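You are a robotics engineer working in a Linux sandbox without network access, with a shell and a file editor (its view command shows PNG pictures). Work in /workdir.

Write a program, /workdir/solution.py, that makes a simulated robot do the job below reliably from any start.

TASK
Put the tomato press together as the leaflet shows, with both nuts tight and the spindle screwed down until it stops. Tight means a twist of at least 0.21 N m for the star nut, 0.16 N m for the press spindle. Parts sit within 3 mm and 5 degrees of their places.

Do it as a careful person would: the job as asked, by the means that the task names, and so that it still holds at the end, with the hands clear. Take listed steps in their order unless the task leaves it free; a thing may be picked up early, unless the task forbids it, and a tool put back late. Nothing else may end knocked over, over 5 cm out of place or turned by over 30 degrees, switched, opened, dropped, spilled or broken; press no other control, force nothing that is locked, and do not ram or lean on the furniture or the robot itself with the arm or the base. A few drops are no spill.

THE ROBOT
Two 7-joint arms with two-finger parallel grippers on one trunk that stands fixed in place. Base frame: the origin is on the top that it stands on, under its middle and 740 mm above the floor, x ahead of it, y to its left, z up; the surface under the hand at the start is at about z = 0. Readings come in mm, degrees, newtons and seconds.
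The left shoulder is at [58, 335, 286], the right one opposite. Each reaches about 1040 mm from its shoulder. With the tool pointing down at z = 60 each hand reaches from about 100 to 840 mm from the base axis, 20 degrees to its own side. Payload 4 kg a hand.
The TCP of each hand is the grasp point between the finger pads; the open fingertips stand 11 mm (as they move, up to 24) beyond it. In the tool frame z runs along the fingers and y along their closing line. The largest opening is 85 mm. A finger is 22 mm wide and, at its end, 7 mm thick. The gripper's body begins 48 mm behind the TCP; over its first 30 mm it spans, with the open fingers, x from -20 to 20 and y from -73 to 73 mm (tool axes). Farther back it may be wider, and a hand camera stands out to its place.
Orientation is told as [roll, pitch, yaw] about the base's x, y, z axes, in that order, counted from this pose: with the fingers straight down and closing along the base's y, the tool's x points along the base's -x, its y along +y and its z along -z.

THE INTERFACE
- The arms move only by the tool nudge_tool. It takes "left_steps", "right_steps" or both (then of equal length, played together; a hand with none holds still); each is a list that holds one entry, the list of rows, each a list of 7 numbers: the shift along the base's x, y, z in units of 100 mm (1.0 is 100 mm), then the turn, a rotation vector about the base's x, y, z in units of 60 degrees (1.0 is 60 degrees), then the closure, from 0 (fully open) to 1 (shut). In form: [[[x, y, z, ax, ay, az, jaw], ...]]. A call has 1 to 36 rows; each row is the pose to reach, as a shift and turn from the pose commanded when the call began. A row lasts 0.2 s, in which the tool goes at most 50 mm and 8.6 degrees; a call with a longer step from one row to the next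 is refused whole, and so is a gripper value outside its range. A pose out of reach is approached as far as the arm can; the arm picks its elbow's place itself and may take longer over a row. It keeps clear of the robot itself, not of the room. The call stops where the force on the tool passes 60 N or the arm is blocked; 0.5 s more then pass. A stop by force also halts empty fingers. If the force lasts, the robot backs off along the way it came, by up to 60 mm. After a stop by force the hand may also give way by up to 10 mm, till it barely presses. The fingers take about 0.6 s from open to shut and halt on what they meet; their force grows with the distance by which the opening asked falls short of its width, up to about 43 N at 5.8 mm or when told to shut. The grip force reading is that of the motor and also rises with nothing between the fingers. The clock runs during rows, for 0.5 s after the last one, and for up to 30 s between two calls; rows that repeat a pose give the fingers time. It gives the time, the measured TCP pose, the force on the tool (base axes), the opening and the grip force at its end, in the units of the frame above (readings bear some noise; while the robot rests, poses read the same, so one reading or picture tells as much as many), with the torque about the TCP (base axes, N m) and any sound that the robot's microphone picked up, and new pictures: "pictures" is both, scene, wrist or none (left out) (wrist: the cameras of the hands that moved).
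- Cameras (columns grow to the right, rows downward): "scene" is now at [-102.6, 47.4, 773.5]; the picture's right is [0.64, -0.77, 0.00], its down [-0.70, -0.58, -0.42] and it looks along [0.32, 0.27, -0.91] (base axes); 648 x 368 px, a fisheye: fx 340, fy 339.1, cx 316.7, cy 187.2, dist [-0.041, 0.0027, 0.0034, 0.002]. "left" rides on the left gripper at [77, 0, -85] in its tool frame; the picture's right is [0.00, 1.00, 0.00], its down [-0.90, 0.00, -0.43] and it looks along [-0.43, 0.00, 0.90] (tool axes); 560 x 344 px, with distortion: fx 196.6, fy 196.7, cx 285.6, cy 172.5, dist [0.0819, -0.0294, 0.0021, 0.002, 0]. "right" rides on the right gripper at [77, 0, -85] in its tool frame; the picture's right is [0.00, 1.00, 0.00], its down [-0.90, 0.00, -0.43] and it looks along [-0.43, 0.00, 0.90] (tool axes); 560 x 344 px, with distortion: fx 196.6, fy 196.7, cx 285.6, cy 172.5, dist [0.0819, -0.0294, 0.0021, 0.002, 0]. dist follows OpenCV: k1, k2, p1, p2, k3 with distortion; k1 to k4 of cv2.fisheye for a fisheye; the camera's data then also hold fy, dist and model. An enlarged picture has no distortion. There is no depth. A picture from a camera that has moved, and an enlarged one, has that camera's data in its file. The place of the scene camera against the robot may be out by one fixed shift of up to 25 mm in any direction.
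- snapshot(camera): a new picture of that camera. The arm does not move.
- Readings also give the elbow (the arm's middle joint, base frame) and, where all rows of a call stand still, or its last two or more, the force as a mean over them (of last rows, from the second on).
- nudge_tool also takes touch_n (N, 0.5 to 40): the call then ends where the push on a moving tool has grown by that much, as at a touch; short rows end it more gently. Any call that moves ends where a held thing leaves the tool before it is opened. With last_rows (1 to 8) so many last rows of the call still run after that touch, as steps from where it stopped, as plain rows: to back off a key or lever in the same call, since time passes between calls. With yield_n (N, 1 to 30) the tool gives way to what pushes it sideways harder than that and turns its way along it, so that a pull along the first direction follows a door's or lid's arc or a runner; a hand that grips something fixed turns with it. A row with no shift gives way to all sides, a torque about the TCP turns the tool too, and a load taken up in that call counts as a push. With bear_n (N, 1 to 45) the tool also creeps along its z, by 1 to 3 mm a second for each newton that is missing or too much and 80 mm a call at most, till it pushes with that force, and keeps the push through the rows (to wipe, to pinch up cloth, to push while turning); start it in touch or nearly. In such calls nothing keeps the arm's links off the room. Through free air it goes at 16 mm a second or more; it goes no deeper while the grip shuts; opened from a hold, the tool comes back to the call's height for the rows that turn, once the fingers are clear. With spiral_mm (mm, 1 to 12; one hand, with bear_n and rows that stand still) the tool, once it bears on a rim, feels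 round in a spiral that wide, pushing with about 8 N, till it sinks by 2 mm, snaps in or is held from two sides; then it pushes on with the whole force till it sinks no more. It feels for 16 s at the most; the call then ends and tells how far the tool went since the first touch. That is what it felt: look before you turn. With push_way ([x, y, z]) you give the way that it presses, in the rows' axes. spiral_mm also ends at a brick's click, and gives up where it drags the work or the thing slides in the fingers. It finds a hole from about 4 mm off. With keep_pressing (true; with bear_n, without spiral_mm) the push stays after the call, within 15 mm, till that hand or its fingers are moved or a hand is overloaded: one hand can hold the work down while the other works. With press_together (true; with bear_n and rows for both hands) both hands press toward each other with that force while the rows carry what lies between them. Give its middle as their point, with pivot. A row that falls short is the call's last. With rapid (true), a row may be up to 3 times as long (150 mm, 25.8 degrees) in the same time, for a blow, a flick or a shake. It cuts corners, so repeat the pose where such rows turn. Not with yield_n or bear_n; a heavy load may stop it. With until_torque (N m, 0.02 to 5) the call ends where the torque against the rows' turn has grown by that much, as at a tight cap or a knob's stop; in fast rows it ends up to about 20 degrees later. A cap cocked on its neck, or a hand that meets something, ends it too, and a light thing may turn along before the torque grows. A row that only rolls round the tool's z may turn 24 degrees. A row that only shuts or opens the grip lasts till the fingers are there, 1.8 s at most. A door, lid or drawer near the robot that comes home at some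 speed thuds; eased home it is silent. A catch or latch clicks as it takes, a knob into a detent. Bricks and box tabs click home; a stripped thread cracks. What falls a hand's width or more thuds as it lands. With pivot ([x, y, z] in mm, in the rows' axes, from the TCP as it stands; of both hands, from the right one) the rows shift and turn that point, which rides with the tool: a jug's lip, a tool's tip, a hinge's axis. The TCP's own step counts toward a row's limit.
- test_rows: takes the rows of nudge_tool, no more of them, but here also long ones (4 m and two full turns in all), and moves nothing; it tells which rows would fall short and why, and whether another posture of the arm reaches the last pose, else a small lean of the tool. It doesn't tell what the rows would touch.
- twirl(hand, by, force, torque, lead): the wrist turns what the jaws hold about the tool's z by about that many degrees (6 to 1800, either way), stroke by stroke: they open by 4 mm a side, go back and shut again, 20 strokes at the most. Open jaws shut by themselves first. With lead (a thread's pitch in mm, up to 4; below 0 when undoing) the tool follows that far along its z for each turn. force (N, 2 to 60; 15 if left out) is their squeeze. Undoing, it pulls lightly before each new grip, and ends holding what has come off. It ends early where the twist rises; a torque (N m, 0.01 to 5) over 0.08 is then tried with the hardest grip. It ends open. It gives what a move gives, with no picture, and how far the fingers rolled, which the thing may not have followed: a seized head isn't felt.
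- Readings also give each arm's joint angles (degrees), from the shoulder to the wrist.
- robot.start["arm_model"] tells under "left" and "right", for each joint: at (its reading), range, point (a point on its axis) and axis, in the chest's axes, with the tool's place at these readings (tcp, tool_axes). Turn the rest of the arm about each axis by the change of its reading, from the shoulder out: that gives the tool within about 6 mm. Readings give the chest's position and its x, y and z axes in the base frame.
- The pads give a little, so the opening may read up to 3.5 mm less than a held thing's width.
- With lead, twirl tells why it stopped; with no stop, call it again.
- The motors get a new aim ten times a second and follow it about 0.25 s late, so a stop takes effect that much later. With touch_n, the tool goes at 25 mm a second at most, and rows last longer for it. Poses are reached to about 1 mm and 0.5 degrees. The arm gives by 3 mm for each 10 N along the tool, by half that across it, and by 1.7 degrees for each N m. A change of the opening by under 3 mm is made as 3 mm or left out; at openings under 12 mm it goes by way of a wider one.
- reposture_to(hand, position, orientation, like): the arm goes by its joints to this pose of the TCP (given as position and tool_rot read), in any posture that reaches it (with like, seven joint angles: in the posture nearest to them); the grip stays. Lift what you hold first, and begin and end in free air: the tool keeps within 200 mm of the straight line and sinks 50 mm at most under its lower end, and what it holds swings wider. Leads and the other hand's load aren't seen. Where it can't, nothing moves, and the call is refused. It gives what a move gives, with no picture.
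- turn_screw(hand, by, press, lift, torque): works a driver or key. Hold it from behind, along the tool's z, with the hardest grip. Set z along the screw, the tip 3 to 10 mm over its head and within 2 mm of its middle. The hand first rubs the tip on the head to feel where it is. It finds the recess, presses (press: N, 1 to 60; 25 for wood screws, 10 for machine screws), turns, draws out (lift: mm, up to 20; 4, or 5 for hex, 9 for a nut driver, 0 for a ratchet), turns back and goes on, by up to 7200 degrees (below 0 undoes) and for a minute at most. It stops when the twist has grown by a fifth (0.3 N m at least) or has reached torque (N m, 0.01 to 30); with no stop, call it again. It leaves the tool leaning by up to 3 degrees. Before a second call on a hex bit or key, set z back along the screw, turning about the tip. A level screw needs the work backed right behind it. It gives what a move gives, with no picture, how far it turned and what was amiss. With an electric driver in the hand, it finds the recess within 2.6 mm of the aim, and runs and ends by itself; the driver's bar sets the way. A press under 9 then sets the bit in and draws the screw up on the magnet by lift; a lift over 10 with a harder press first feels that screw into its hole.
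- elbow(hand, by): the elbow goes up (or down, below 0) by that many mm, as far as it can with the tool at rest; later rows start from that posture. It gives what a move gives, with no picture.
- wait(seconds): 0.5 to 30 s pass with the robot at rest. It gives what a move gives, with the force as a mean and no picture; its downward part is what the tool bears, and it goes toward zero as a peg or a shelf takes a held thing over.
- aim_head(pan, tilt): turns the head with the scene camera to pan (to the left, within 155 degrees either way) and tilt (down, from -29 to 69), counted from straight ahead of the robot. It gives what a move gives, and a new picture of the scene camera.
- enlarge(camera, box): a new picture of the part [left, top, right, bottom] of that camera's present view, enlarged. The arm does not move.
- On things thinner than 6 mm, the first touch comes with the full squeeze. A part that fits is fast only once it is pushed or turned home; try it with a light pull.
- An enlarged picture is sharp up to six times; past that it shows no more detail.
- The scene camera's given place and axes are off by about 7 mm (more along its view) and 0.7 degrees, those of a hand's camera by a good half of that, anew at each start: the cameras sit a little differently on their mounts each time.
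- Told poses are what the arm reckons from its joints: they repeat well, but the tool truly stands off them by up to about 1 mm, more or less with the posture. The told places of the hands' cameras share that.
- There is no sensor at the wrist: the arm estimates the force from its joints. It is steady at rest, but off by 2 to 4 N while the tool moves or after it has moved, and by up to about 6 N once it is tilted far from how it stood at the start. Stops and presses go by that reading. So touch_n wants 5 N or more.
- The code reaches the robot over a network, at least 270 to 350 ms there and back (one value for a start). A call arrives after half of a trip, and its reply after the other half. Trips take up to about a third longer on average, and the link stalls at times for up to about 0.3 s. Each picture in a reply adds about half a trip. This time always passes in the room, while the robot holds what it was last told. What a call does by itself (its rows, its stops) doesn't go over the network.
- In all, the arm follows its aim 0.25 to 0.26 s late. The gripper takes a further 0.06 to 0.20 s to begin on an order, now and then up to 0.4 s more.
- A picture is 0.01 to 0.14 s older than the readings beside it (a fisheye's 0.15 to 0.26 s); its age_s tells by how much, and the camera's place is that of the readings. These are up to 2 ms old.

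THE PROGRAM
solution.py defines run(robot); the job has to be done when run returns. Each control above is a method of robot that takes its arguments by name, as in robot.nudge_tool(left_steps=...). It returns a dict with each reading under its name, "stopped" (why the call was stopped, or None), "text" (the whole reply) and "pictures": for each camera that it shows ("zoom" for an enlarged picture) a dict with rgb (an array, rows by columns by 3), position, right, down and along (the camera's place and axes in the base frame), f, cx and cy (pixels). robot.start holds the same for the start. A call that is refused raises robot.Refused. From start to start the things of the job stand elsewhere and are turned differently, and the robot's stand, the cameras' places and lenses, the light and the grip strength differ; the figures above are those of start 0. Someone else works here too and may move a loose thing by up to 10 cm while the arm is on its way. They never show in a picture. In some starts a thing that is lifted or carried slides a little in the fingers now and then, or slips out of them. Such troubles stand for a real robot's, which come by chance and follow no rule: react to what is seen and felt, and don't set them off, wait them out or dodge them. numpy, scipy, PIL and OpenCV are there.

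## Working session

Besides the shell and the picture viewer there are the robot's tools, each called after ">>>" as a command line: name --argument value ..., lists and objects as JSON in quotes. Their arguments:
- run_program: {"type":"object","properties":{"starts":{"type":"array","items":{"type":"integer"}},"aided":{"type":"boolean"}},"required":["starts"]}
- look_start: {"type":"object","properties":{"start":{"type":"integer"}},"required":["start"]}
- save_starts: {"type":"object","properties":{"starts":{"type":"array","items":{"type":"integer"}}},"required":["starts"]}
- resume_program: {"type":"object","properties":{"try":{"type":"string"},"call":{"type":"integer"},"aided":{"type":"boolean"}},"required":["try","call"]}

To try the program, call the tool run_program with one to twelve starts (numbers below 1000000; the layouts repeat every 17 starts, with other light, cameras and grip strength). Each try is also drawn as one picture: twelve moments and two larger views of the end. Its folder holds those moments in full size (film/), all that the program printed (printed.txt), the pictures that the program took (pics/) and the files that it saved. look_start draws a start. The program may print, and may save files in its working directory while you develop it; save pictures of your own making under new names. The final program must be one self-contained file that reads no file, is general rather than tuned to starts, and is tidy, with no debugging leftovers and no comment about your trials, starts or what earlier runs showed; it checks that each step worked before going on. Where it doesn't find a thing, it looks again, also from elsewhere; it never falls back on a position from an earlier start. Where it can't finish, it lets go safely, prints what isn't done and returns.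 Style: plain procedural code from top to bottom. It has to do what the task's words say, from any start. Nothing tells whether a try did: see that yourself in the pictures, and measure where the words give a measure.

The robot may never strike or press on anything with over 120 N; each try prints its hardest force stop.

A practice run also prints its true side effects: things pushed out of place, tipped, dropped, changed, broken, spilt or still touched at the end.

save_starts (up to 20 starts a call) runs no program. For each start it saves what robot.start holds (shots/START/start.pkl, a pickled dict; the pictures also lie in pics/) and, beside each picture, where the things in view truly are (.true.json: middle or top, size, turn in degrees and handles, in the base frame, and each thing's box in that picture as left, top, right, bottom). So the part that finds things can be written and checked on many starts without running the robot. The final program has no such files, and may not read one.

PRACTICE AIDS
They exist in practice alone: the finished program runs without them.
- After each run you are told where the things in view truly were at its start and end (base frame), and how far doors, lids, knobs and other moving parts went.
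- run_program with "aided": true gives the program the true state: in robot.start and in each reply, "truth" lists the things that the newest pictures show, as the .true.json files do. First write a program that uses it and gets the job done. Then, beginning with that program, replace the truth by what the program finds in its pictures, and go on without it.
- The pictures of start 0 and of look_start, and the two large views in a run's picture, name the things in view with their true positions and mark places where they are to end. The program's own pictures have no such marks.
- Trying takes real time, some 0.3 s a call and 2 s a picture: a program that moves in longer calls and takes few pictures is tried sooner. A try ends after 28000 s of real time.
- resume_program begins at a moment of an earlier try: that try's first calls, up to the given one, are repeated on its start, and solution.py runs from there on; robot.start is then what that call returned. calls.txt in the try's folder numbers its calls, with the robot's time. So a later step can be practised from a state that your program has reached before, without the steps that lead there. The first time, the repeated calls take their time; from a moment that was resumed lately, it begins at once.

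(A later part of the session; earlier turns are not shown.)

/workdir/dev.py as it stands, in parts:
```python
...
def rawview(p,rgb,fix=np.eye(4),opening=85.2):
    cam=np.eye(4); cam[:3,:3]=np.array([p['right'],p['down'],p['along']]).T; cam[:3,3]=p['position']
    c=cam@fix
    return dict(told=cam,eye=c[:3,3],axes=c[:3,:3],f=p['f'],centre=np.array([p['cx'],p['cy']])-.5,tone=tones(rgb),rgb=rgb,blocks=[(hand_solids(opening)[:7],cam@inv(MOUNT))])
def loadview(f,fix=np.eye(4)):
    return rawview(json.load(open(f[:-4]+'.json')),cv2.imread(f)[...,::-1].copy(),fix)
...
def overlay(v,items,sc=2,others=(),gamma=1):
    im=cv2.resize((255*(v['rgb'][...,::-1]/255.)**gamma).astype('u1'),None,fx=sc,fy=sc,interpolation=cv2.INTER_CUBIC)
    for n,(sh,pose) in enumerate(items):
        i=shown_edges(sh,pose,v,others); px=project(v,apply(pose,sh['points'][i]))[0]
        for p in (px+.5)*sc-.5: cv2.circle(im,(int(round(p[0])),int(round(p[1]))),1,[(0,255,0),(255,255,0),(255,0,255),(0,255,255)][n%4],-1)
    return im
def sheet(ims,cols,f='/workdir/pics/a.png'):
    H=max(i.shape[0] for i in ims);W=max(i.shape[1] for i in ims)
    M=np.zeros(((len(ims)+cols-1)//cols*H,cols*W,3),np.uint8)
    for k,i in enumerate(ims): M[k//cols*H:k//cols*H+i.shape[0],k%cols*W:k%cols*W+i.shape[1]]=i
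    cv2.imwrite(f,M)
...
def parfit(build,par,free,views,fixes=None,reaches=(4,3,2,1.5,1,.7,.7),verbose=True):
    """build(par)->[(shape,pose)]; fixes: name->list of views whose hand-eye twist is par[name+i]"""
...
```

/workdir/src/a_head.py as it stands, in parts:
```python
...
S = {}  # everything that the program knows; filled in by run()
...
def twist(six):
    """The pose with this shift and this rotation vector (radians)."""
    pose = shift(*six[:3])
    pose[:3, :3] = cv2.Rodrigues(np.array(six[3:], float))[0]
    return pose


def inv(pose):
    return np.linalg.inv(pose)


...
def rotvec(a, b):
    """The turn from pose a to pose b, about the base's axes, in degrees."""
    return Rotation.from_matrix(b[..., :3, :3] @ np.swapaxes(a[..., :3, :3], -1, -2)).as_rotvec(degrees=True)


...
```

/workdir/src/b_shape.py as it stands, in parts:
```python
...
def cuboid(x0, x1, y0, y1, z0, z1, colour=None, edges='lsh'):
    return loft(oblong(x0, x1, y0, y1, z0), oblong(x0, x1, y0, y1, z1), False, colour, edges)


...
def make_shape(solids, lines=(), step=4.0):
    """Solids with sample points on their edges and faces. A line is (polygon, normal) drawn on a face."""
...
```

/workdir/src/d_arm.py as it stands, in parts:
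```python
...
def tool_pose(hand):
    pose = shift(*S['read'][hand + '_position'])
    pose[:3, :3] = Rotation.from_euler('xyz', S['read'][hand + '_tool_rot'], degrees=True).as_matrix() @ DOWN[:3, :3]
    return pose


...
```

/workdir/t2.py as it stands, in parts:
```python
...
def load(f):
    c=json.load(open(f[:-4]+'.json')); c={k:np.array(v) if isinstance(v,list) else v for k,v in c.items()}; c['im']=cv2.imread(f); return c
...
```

View /workdir/pics/a.png

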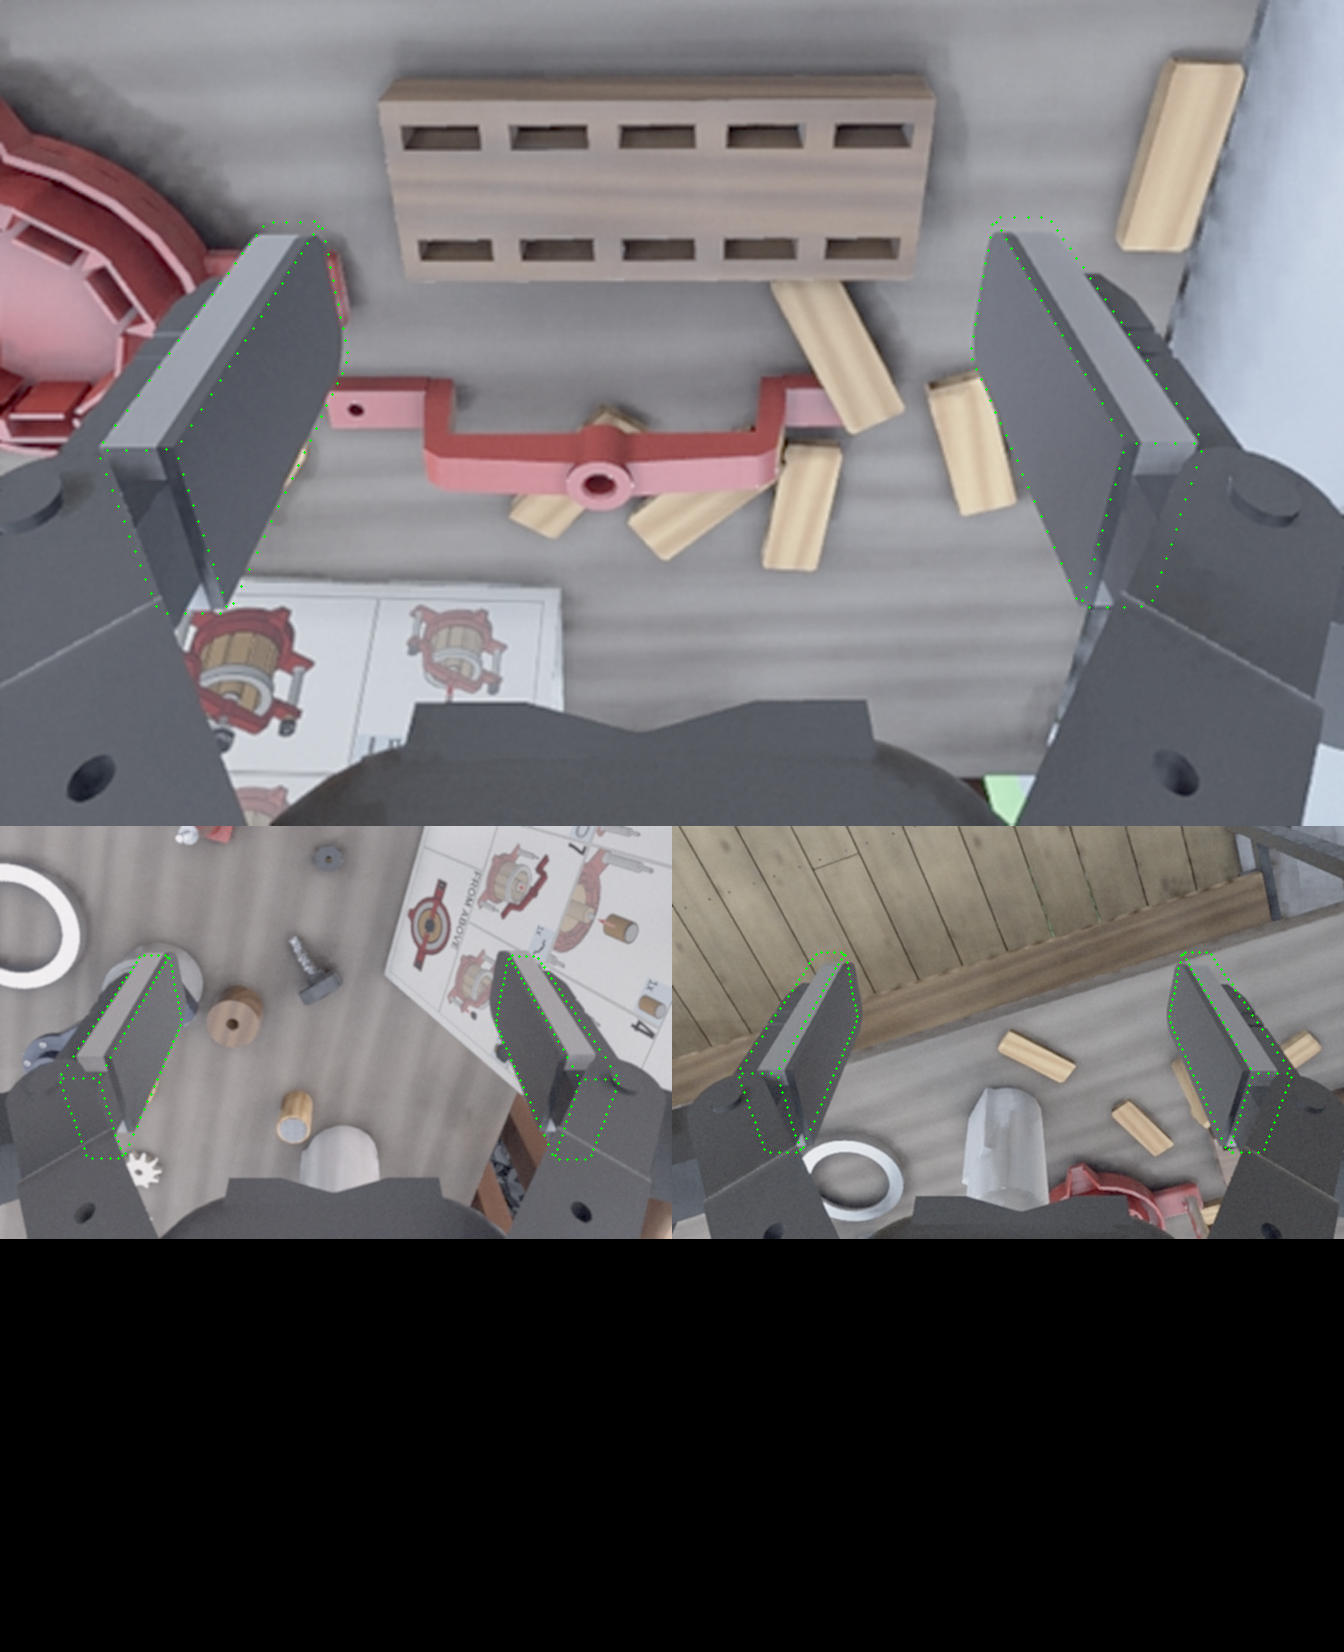

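```bash
cd /workdir
cat >> dev.py <<'E'
def mount(start,hand):
    d=pickle.load(open(f'/workdir/shots/{start}/start.pkl','rb')); S['read']=d; p=d['pictures'][hand]
    return inv(tool_pose(hand))@rawview(p,p['rgb'])['told']
def six(p,n): return twist(np.array([p[n+str(i)] for i in range(6)])*np.repeat([1,np.pi/180],3))
def fingers(p):
    L=[]
    for s in (1,-1):
        m=np.array([1,s,1])
        for pts in ([[p['px'],p['yi'],6],[p['px'],p['yi'],p['zb']],[p['px'],p['yo'],p['zb']],[p['px'],p['yo'],6]],
                    [[-p['fx'],p['fy'],6],[-p['fx'],p['fy'],-24]],[[6,p['fy'],p['zt']],[-6,p['fy'],p['zt']]],
                    [[p['mx'],0,p['mv']],[p['mx'],p['m1'],p['mz']],[p['mx'],p['m2'],p['mz']],[p['mx'],p['m2']+.1,p['mz']-3]]):
            L.append((np.array(pts)*m,X))
    return make_shape([cuboid(-1,1,-1,1,-200,-199,'dark','')],L,1.5)
E
cat > t11.py <<'E'
from dev import *
D='runs/008_start11/pics/%03d_zoom.png'
fix=np.load('fix008L.npy'); v=loadview(D%30,fix); v['blocks']=[]; tool=v['told']@inv(mount(11,'left'))
p=dict(px=11,yi=43.5,yo=49.2,zb=-26.5,fx=11,fy=42.6,zt=11,mx=14.5,mv=-49,mz=-47,m1=8,m2=15,**{'c%d'%i:0 for i in range(6)})
p=parfit(lambda p:[(fingers(p),tool)],p,['yi','yo','zb','fx','zt','mv','mz','m1','m2'],[v],None,(3,2,1,.7,.5))
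print(fit(fingers(p),tool,[v],[3,3,3,.5,.5,.5],reaches=(1,.7,.5))[0]@inv(tool)); print(inv(tool)@fit(fingers(p),tool,[v],[3,3,3,.5,.5,.5],reaches=(1,.7,.5))[0])
pickle.dump(p,open('fingpar.pkl','wb'))
ims=[overlay(v,[(fingers(p),tool)],1.25,gamma=.6)]
d=pickle.load(open('runs/007_start4/survey.pkl','rb')); P=[(rawview(q,cv2.imdecode(q['rgb'],1)),q['tool']) for q in d['pics'] if q['tag']=='fingers']
v=loadview(D%1); P.append((v,v['told']@inv(mount(11,'right'))))
for v,tool in P:
    v['blocks']=[]
    T,s=fit(fingers(p),tool,[v],[4,4,4,.5,.5,.5],reaches=(6,5,4,3,2,1.2,.8,.5,.5))
    fx=inv(v['told'])@tool@inv(T)@v['told']; print(s,fx[:3,3],rotvec(np.eye(4),fx)); ims.append(overlay(v,[(fingers(p),T)],1.25,gamma=.6))
np.save('fix008R.npy',fx)
sheet(ims,2)
E
python3 t11.py
```

```text
med 0.017 {'yi': 44.43, 'yo': 49.67, 'zb': -25.01, 'fx': 11.01, 'zt': 12.66, 'mv': -46.96, 'mz': -46.67, 'm1': 7.75, 'm2': 15.48}
[[ 1.    0.    0.   -0.28]
 [-0.    1.   -0.    0.43]
 [-0.    0.    1.   -1.13]
 [ 0.    0.    0.    1.  ]]
[[ 1.   -0.    0.    0.01]
 [ 0.    1.    0.    0.01]
 [-0.   -0.    1.    0.05]
 [ 0.    0.    0.    1.  ]]
0.7529411764705882 [ 0.33 -0.39 -2.05] [-0.04  0.05 -0.04]
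0.9294117647058824 [-0.44 -3.36 -2.1 ] [0.01 0.02 0.02]
0.8176470588235294 [ 1.37  1.17 -0.08] [-0.08  0.31 -0.06]
```

View /workdir/pics/a.png

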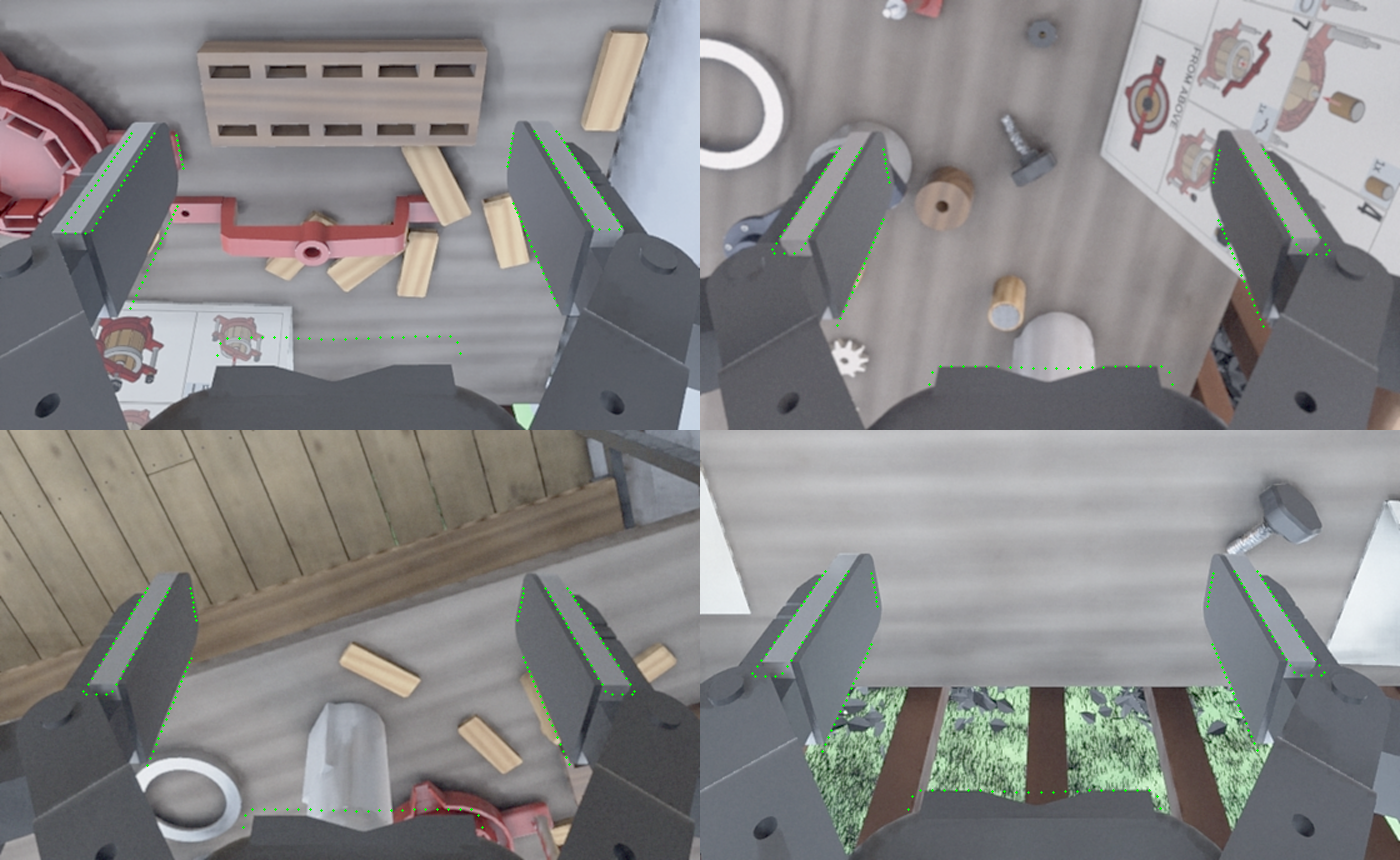

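```bash
cd /workdir && ls -la && wc -l src/*.py dev.py && ls runs
```

```text
total 132
drwxr-xr-x  7 agent agent 4096 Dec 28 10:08 .
drwxr-xr-x 22 root  root  4096 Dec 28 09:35 ..
-rw-r--r--  1 agent agent  786 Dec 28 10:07 basepar.pkl
-rw-r--r--  1 agent agent  191 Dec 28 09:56 build.py
-rw-r--r--  1 agent agent 4787 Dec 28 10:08 dev.py
-rw-r--r--  1 agent agent  395 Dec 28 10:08 fingpar.pkl
-rw-r--r--  1 agent agent  256 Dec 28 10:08 fix008L.npy
-rw-r--r--  1 agent agent  256 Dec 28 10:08 fix008R.npy
-rw-r--r--  1 agent agent  632 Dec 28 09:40 lst.py
-rw-r--r--  1 agent agent  611 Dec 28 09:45 mont.py
drwxr-xr-x  2 agent agent 4096 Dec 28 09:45 pics
drwxr-xr-x 13 agent agent 4096 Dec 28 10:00 runs
drwxr-xr-x 19 agent agent 4096 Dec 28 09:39 shots
-rw-r--r--  1 agent agent 9177 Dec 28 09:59 solution.py
drwxr-xr-x  2 agent agent 4096 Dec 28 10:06 src
drwxr-xr-x  3 agent agent 4096 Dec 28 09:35 start0
-rw-r--r--  1 agent agent  524 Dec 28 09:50 t1.py
-rw-r--r--  1 agent agent  849 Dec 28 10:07 t10.py
-rw-r--r--  1 agent agent 1159 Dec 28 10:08 t11.py
-rw-r--r--  1 agent agent 1208 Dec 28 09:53 t2.py
-rw-r--r--  1 agent agent 1140 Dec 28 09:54 t3.py
-rw-r--r--  1 agent agent 2135 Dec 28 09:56 t4.py
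-rw-r--r--  1 agent agent  301 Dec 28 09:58 t5.py
-rw-r--r--  1 agent agent  490 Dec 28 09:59 t6.py
-rw-r--r--  1 agent agent 4117 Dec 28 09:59 t7.py
-rw-r--r--  1 agent agent  810 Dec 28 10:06 t8.py
-rw-r--r--  1 agent agent 1429 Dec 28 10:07 t9.py
-rw-r--r--  1 agent agent 3648 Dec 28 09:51 xlib.py
   86 src/a_head.py
  109 src/b_shape.py
   94 src/c_see.py
   74 src/d_arm.py
   74 dev.py
  437 total
002_start1
003_start11
004_start16
005_start11
006_start11
006_start12
006_start5
006_start8
007_start12
007_start4
008_start11
```

```bash
cd /workdir && cat src/a_head.py src/b_shape.py src/c_see.py
```

```text
"""Put the tomato press together: plate, thrust block, ten staves, hoop, yoke, two nuts, spindle.

Lengths are in mm and angles in degrees. A pose is a 4x4 matrix in the robot's base frame.
"""
import cv2
import numpy as np
from scipy.spatial.transform import Rotation

cv2.setNumThreads(1)

S = {}  # everything that the program knows; filled in by run()

X, Y, Z = np.eye(3)
DOWN = np.diag([-1.0, 1.0, -1.0, 1.0])  # the tool with its fingers straight down


# ---------------------------------------------------------------- poses

def shift(x=0.0, y=0.0, z=0.0):
    pose = np.eye(4)
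    pose[:3, 3] = x, y, z
    return pose


def turn(axis, degrees):
    return twist(np.r_[0, 0, 0, np.asarray(axis, float) * np.radians(degrees)])


def twist(six):
    """The pose with this shift and this rotation vector (radians)."""
    pose = shift(*six[:3])
    pose[:3, :3] = cv2.Rodrigues(np.array(six[3:], float))[0]
    return pose


def inv(pose):
    return np.linalg.inv(pose)


def apply(pose, points):
    """Points carried by one pose, or by each of a stack of poses."""
    return points @ np.swapaxes(pose[..., :3, :3], -1, -2) + pose[..., None, :3, 3]


def unit(v):
    return v / np.maximum(np.linalg.norm(v, axis=-1, keepdims=True), 1e-9)


def rotvec(a, b):
    """The turn from pose a to pose b, about the base's axes, in degrees."""
    return Rotation.from_matrix(b[..., :3, :3] @ np.swapaxes(a[..., :3, :3], -1, -2)).as_rotvec(degrees=True)


def distance(a, b):
    return np.linalg.norm(a[..., :3, 3] - b[..., :3, 3], axis=-1)


def angle(a, b):
    return np.linalg.norm(rotvec(a, b), axis=-1)


def lean(pose):
    """How far the pose's z axis is from plumb, up or down."""
    return np.degrees(np.arccos(np.minimum(np.abs(pose[..., 2, 2]), 1)))


def heading(v):
    return np.degrees(np.arctan2(v[..., 1], v[..., 0]))


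def wrap(degrees):
    return (degrees + 180) % 360 - 180


def grid(*axes):
    return np.stack(np.meshgrid(*axes, indexing='ij'), -1).reshape(-1, len(axes)).astype(float)


def span(low, high, step):
    return np.linspace(low, high, int(np.ceil((high - low) / step)) + 1)


def ring(radius, z=0.0, corners=32, phase=0.0):
    a = np.radians(phase + np.arange(corners) * 360 / corners)
    return np.c_[radius * np.cos(a), radius * np.sin(a), np.full(corners, float(z))]


# ---------------------------------------------------------------- shapes

def loft(low, high, round_=False, colour=None, edges='lsh'):
    """A convex solid between two polygons; edges names those that show: low, side, high."""
    low, high = np.array(low, float), np.array(high, float)
    middle = (low.mean(0) + high.mean(0)) / 2
    normals = np.cross(np.roll(high, -1, 0) - low, high - np.roll(low, -1, 0))
    caps = [np.cross(p - p.mean(0), np.roll(p, -1, 0) - p.mean(0)).sum(0) for p in (low, high)]
    normals, anchors = unit(np.vstack([normals, caps])), np.vstack([low, low[0], high[0]])
    normals *= np.sign(((anchors - middle) * normals).sum(1))[:, None]
    return dict(low=low, high=high, normals=normals, offsets=(normals * anchors).sum(1), middle=middle,
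                radius=np.linalg.norm(np.vstack([low, high]) - middle, axis=1).max(),
                round=round_, colour=colour, edges=edges)


def oblong(x0, x1, y0, y1, z):
    return np.array([[x0, y0, z], [x1, y0, z], [x1, y1, z], [x0, y1, z]], float)


def cuboid(x0, x1, y0, y1, z0, z1, colour=None, edges='lsh'):
    return loft(oblong(x0, x1, y0, y1, z0), oblong(x0, x1, y0, y1, z1), False, colour, edges)


def drum(radius, z0, z1, colour=None, edges='lsh', x=0.0, corners=32):
    return loft(ring(radius, z0, corners) + x * X, ring(radius, z1, corners) + x * X, True, colour, edges)


def lobed(radius, depth, lobes, z):
    outline = ring(1.0, 0.0, 8 * lobes)
    return outline * (radius - depth * (1 - np.cos(np.arange(8 * lobes) * np.pi / 4)) / 2)[:, None] + z * Z


def inside(solid, points, margin=0.0):
    return (points @ solid['normals'].T - solid['offsets']).max(-1) < margin


def make_shape(solids, lines=(), step=4.0):
    """Solids with sample points on their edges and faces. A line is (polygon, normal) drawn on a face."""
    segments, spots = [], []
    for solid in solids:
        low, high, normals = solid['low'], solid['high'], solid['normals']
        for i in range(len(low)):
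            j = (i + 1) % len(low)
            for kind, a, b, other in (('l', low[i], low[j], -2), ('h', high[i], high[j], -1), ('s', low[j], high[j], j)):
                if kind in solid['edges']:
                    segments.append((a, b, normals[i], normals[other], kind == 's' and solid['round']))
            if solid['colour'] and (not solid['round'] or i % 3 == 0):
                for u, v in grid([0.2, 0.8] if not solid['round'] else [0.5], [0.1, 0.5, 0.9]):
                    a, b = low[i] + u * (low[j] - low[i]), high[i] + u * (high[j] - high[i])
                    spots.append((a + v * (b - a), normals[i], solid['colour']))
                for cap, normal in ((low, normals[-2]), (high, normals[-1])):
                    spots.append((0.8 * cap[i] + 0.2 * cap.mean(0), normal, solid['colour']))
    for polygon, normal in lines:
        segments += [(a, b, normal, normal, False) for a, b in zip(polygon[:-1], polygon[1:])]
    rows = []
    for a, b, first, second, outline_only in segments:
        count = int(max(1, round(np.linalg.norm(b - a) / step)))
        rows += [np.r_[a + (b - a) * (k + 0.5) / count, unit(b - a), first, second, outline_only] for k in range(count)]
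    rows = np.array(rows)
    spots = [s for s in spots if not any(inside(solid, s[0] + 0.3 * s[1]) for solid in solids)]
    corners = np.vstack([solid[k] for solid in solids for k in ('low', 'high')])
    return dict(solids=solids, points=rows[:, :3], along=rows[:, 3:6], first=rows[:, 6:9], second=rows[:, 9:12],
                outline_only=rows[:, 12] > 0, corners=corners, middle=(corners.min(0) + corners.max(0)) / 2,
                radius=np.linalg.norm(np.ptp(corners, axis=0)) / 2,
                spots=np.array([s[0] for s in spots]), spot_normals=np.array([s[1] for s in spots]),
                spot_colours=np.array([s[2] for s in spots]))


def closed(polygon):
    return np.vstack([polygon, polygon[:1]])


def hidden(solids, pose, eye, points):
    """Which of the points these solids, at this pose, hide from the eye."""
    back = inv(pose)
    eye = apply(back, eye[None])[0]
    rays = apply(back, points) - eye
    ways = unit(rays)
    result = np.zeros(len(points), bool)
    for solid in solids:
        near = np.flatnonzero(~result & (np.linalg.norm(np.cross(ways, solid['middle'] - eye), axis=1) < solid['radius']))
        if len(near):
            slope = rays[near] @ solid['normals'].T
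            cut = (solid['offsets'] - 0.25 - solid['normals'] @ eye) / np.where(np.abs(slope) < 1e-9, 1e-9, slope)
            enter = np.where(slope < 0, cut, 0).max(1)
            result[near] = enter < np.where(slope >= 0, cut, 1).min(1).clip(max=1)
    return result


def fingertip(opening):
    """How far the fingertips stand beyond the TCP at this opening."""
    return np.sqrt(57.15 ** 2 - (opening / 2 - 5.3) ** 2) - 32.4


def hand_solids(opening):
    """The pads and their backs, then the links, the body and what is mounted on it."""
    half, tip = opening / 2, fingertip(opening)
    knee = -64 - 27 * opening / 85
    link = [(half + 1, tip - 39), (half + 15, tip - 39), (half + 33, tip - 49), (max(70, half + 30), knee), (55, -98), (7, -89)]
    pads, links = [], []
    for side in (1, -1):
        pads += [cuboid(-11, 11, side * half, side * (half + 7), tip - 37.5, tip),
                 cuboid(-11, 11, side * (half + 7), side * (half + 13.5), tip - 42, tip - 6.5)]
        links.append(loft(*[[(x, side * y, z) for y, z in link] for x in (-20, 20)]))
    return pads + links + [cuboid(-20, 20, -25, 25, -100, -46), drum(40, -230, -98, corners=12),
                           cuboid(-56, -30, -15, 15, -123, -83), cuboid(35, 99, -15, 15, -120, -78),
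                           cuboid(30, 86, -46, 46, -162, -122)]


# ---------------------------------------------------------------- pictures

def project(view, points):
    """Pixels and depths of points."""
    local = (points - view['eye']) @ view['axes']
    depth = np.maximum(local[..., 2], 1.0)
    return local[..., :2] * (view['f'] / depth)[..., None] + view['centre'], depth


def lookup(image, pixels):
    """The image's values at these pixels; zero outside of it."""
    flat = pixels.reshape(-1, 2).astype(np.float32)
    padded = np.zeros((len(flat) // 4096 + 1, 4096, 2), np.float32)
    padded.reshape(-1, 2)[:len(flat)] = flat
    values = cv2.remap(image, padded if len(flat) >= 4096 else padded[:, :len(flat) + 1], None, cv2.INTER_LINEAR)
    return values.reshape((-1,) + image.shape[2:])[:len(flat)].reshape(pixels.shape[:-1] + image.shape[2:])


def in_frame(view, pixels, border=2):
    return ((pixels > border) & (pixels < np.array(view['tone'].shape[1::-1]) - 1 - border)).all(-1)


def tones(rgb):
    """Brightness, redness and yellowness, as logarithms, so that exposure and colour cast only shift them."""
    r, g, b = np.moveaxis(np.log(rgb.astype(np.float32) + 8), 2, 0)
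    return np.dstack([(r + g + b) / 3, r - g, g - b])


def shown_edges(shape, pose, view, others):
    """The edge samples of a shape that this view should show."""
    rays = apply(inv(pose), view['eye'][None])[0] - shape['points']
    first, second = ((rays * shape[k]).sum(1) > 0 for k in ('first', 'second'))
    points = apply(pose, shape['points'])
    index = np.flatnonzero(np.where(shape['outline_only'], first != second, first | second)
                           & in_frame(view, project(view, points)[0]))
    for solids, place in [(shape['solids'], pose)] + view['blocks'] + list(others):
        index = index[~hidden(solids, place, view['eye'], points[index])]
    return index


def find_edges(view, points, along, reach):
    """For edge samples: the pixel, its normal, how far off along it the picture has an edge, and how clear that is."""
    pixels, depth = project(view, points)
    step = project(view, points + along)[0] - pixels
    tangent = unit(step)
    normal = tangent[:, ::-1] * [1, -1]
    size = int(np.clip(np.ceil(reach * view['f'] / np.median(depth)), 2, 30))
    offsets = np.arange(-size - 2, size + 3)
    strip = (pixels[:, None, None] + offsets[:, None, None] * normal[:, None, None]
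             + np.array([-2.0, 0, 2])[:, None] * tangent[:, None, None])
    profile = lookup(view['tone'], strip.clip(0, np.array(view['tone'].shape[1::-1]) - 1)).mean(2)
    slope = np.linalg.norm(profile[:, 2:] - profile[:, :-2], axis=2)
    before, here, after = slope[:, :-2], slope[:, 1:-1], slope[:, 2:]
    clear = here / (here + 0.12) * ((here >= before) & (here >= after))
    best = (clear * np.exp(-0.8 * (offsets[2:-2] / size) ** 2)).argmax(1)
    a, b, c, clear = (v[np.arange(len(points)), best] for v in (before, here, after, clear))
    off = best - size + ((a - c) / np.minimum(2 * (a - 2 * b + c), -1e-6)).clip(-0.5, 0.5)
    clear = clear * (b > 0.045) * (np.linalg.norm(step, axis=1) * depth / view['f'] > 0.25)
    return pixels, normal, off, clear, depth


def fit(shape, pose, views, slack, others=(), reaches=(4, 3, 2, 1.2, 0.8)):
    """Move a shape till its edges lie on those in the views.

    slack says how far it may go along and about its own three axes (mm, degrees).
    Returns the pose and the share of its shown edges that the pictures bear out.
    """
    slack = np.array(slack, float) * np.repeat([1, np.pi / 180], 3) + 1e-6
    total, support = np.zeros(6), 0.0
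    for reach in reaches:
        rows, misses, weights, scales = [], [], [], []
        for view in views:
            index = shown_edges(shape, pose, view, others)
            if len(index) < 4:
                continue
            local = shape['points'][index]
            pixels, normal, off, clear, depth = find_edges(view, apply(pose, local), shape['along'][index] @ pose[:3, :3].T, reach)
            sideways = np.c_[normal, -((pixels - view['centre']) * normal).sum(1) / view['f']] @ view['axes'].T @ pose[:3, :3]
            rows.append(np.hstack([sideways, np.cross(local, sideways)]))
            misses.append(off * depth / view['f'])
            weights.append(clear)
            scales.append(np.maximum(reach / 3, 0.5 * depth / view['f']))
        if not rows:
            return pose, 0.0
        rows, misses, weights, scales = (np.concatenate(v) for v in (rows, misses, weights, scales))
        step = np.zeros(6)
        for n in range(6):
            w = weights / (1 + ((misses - rows @ step) / (scales * (2 if n < 2 else 1))) ** 2) ** 2 / (2 * scales) ** 2
            step = np.linalg.solve((rows.T * w) @ rows + np.diag(slack ** -2), (rows.T * w) @ misses - total / slack ** 2)
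        pose, total = pose @ twist(step), total + step
        support = np.mean((weights > 0.3) & (np.abs(misses - rows @ step) < np.maximum(0.7, 2 * scales)))
    return pose, support
```

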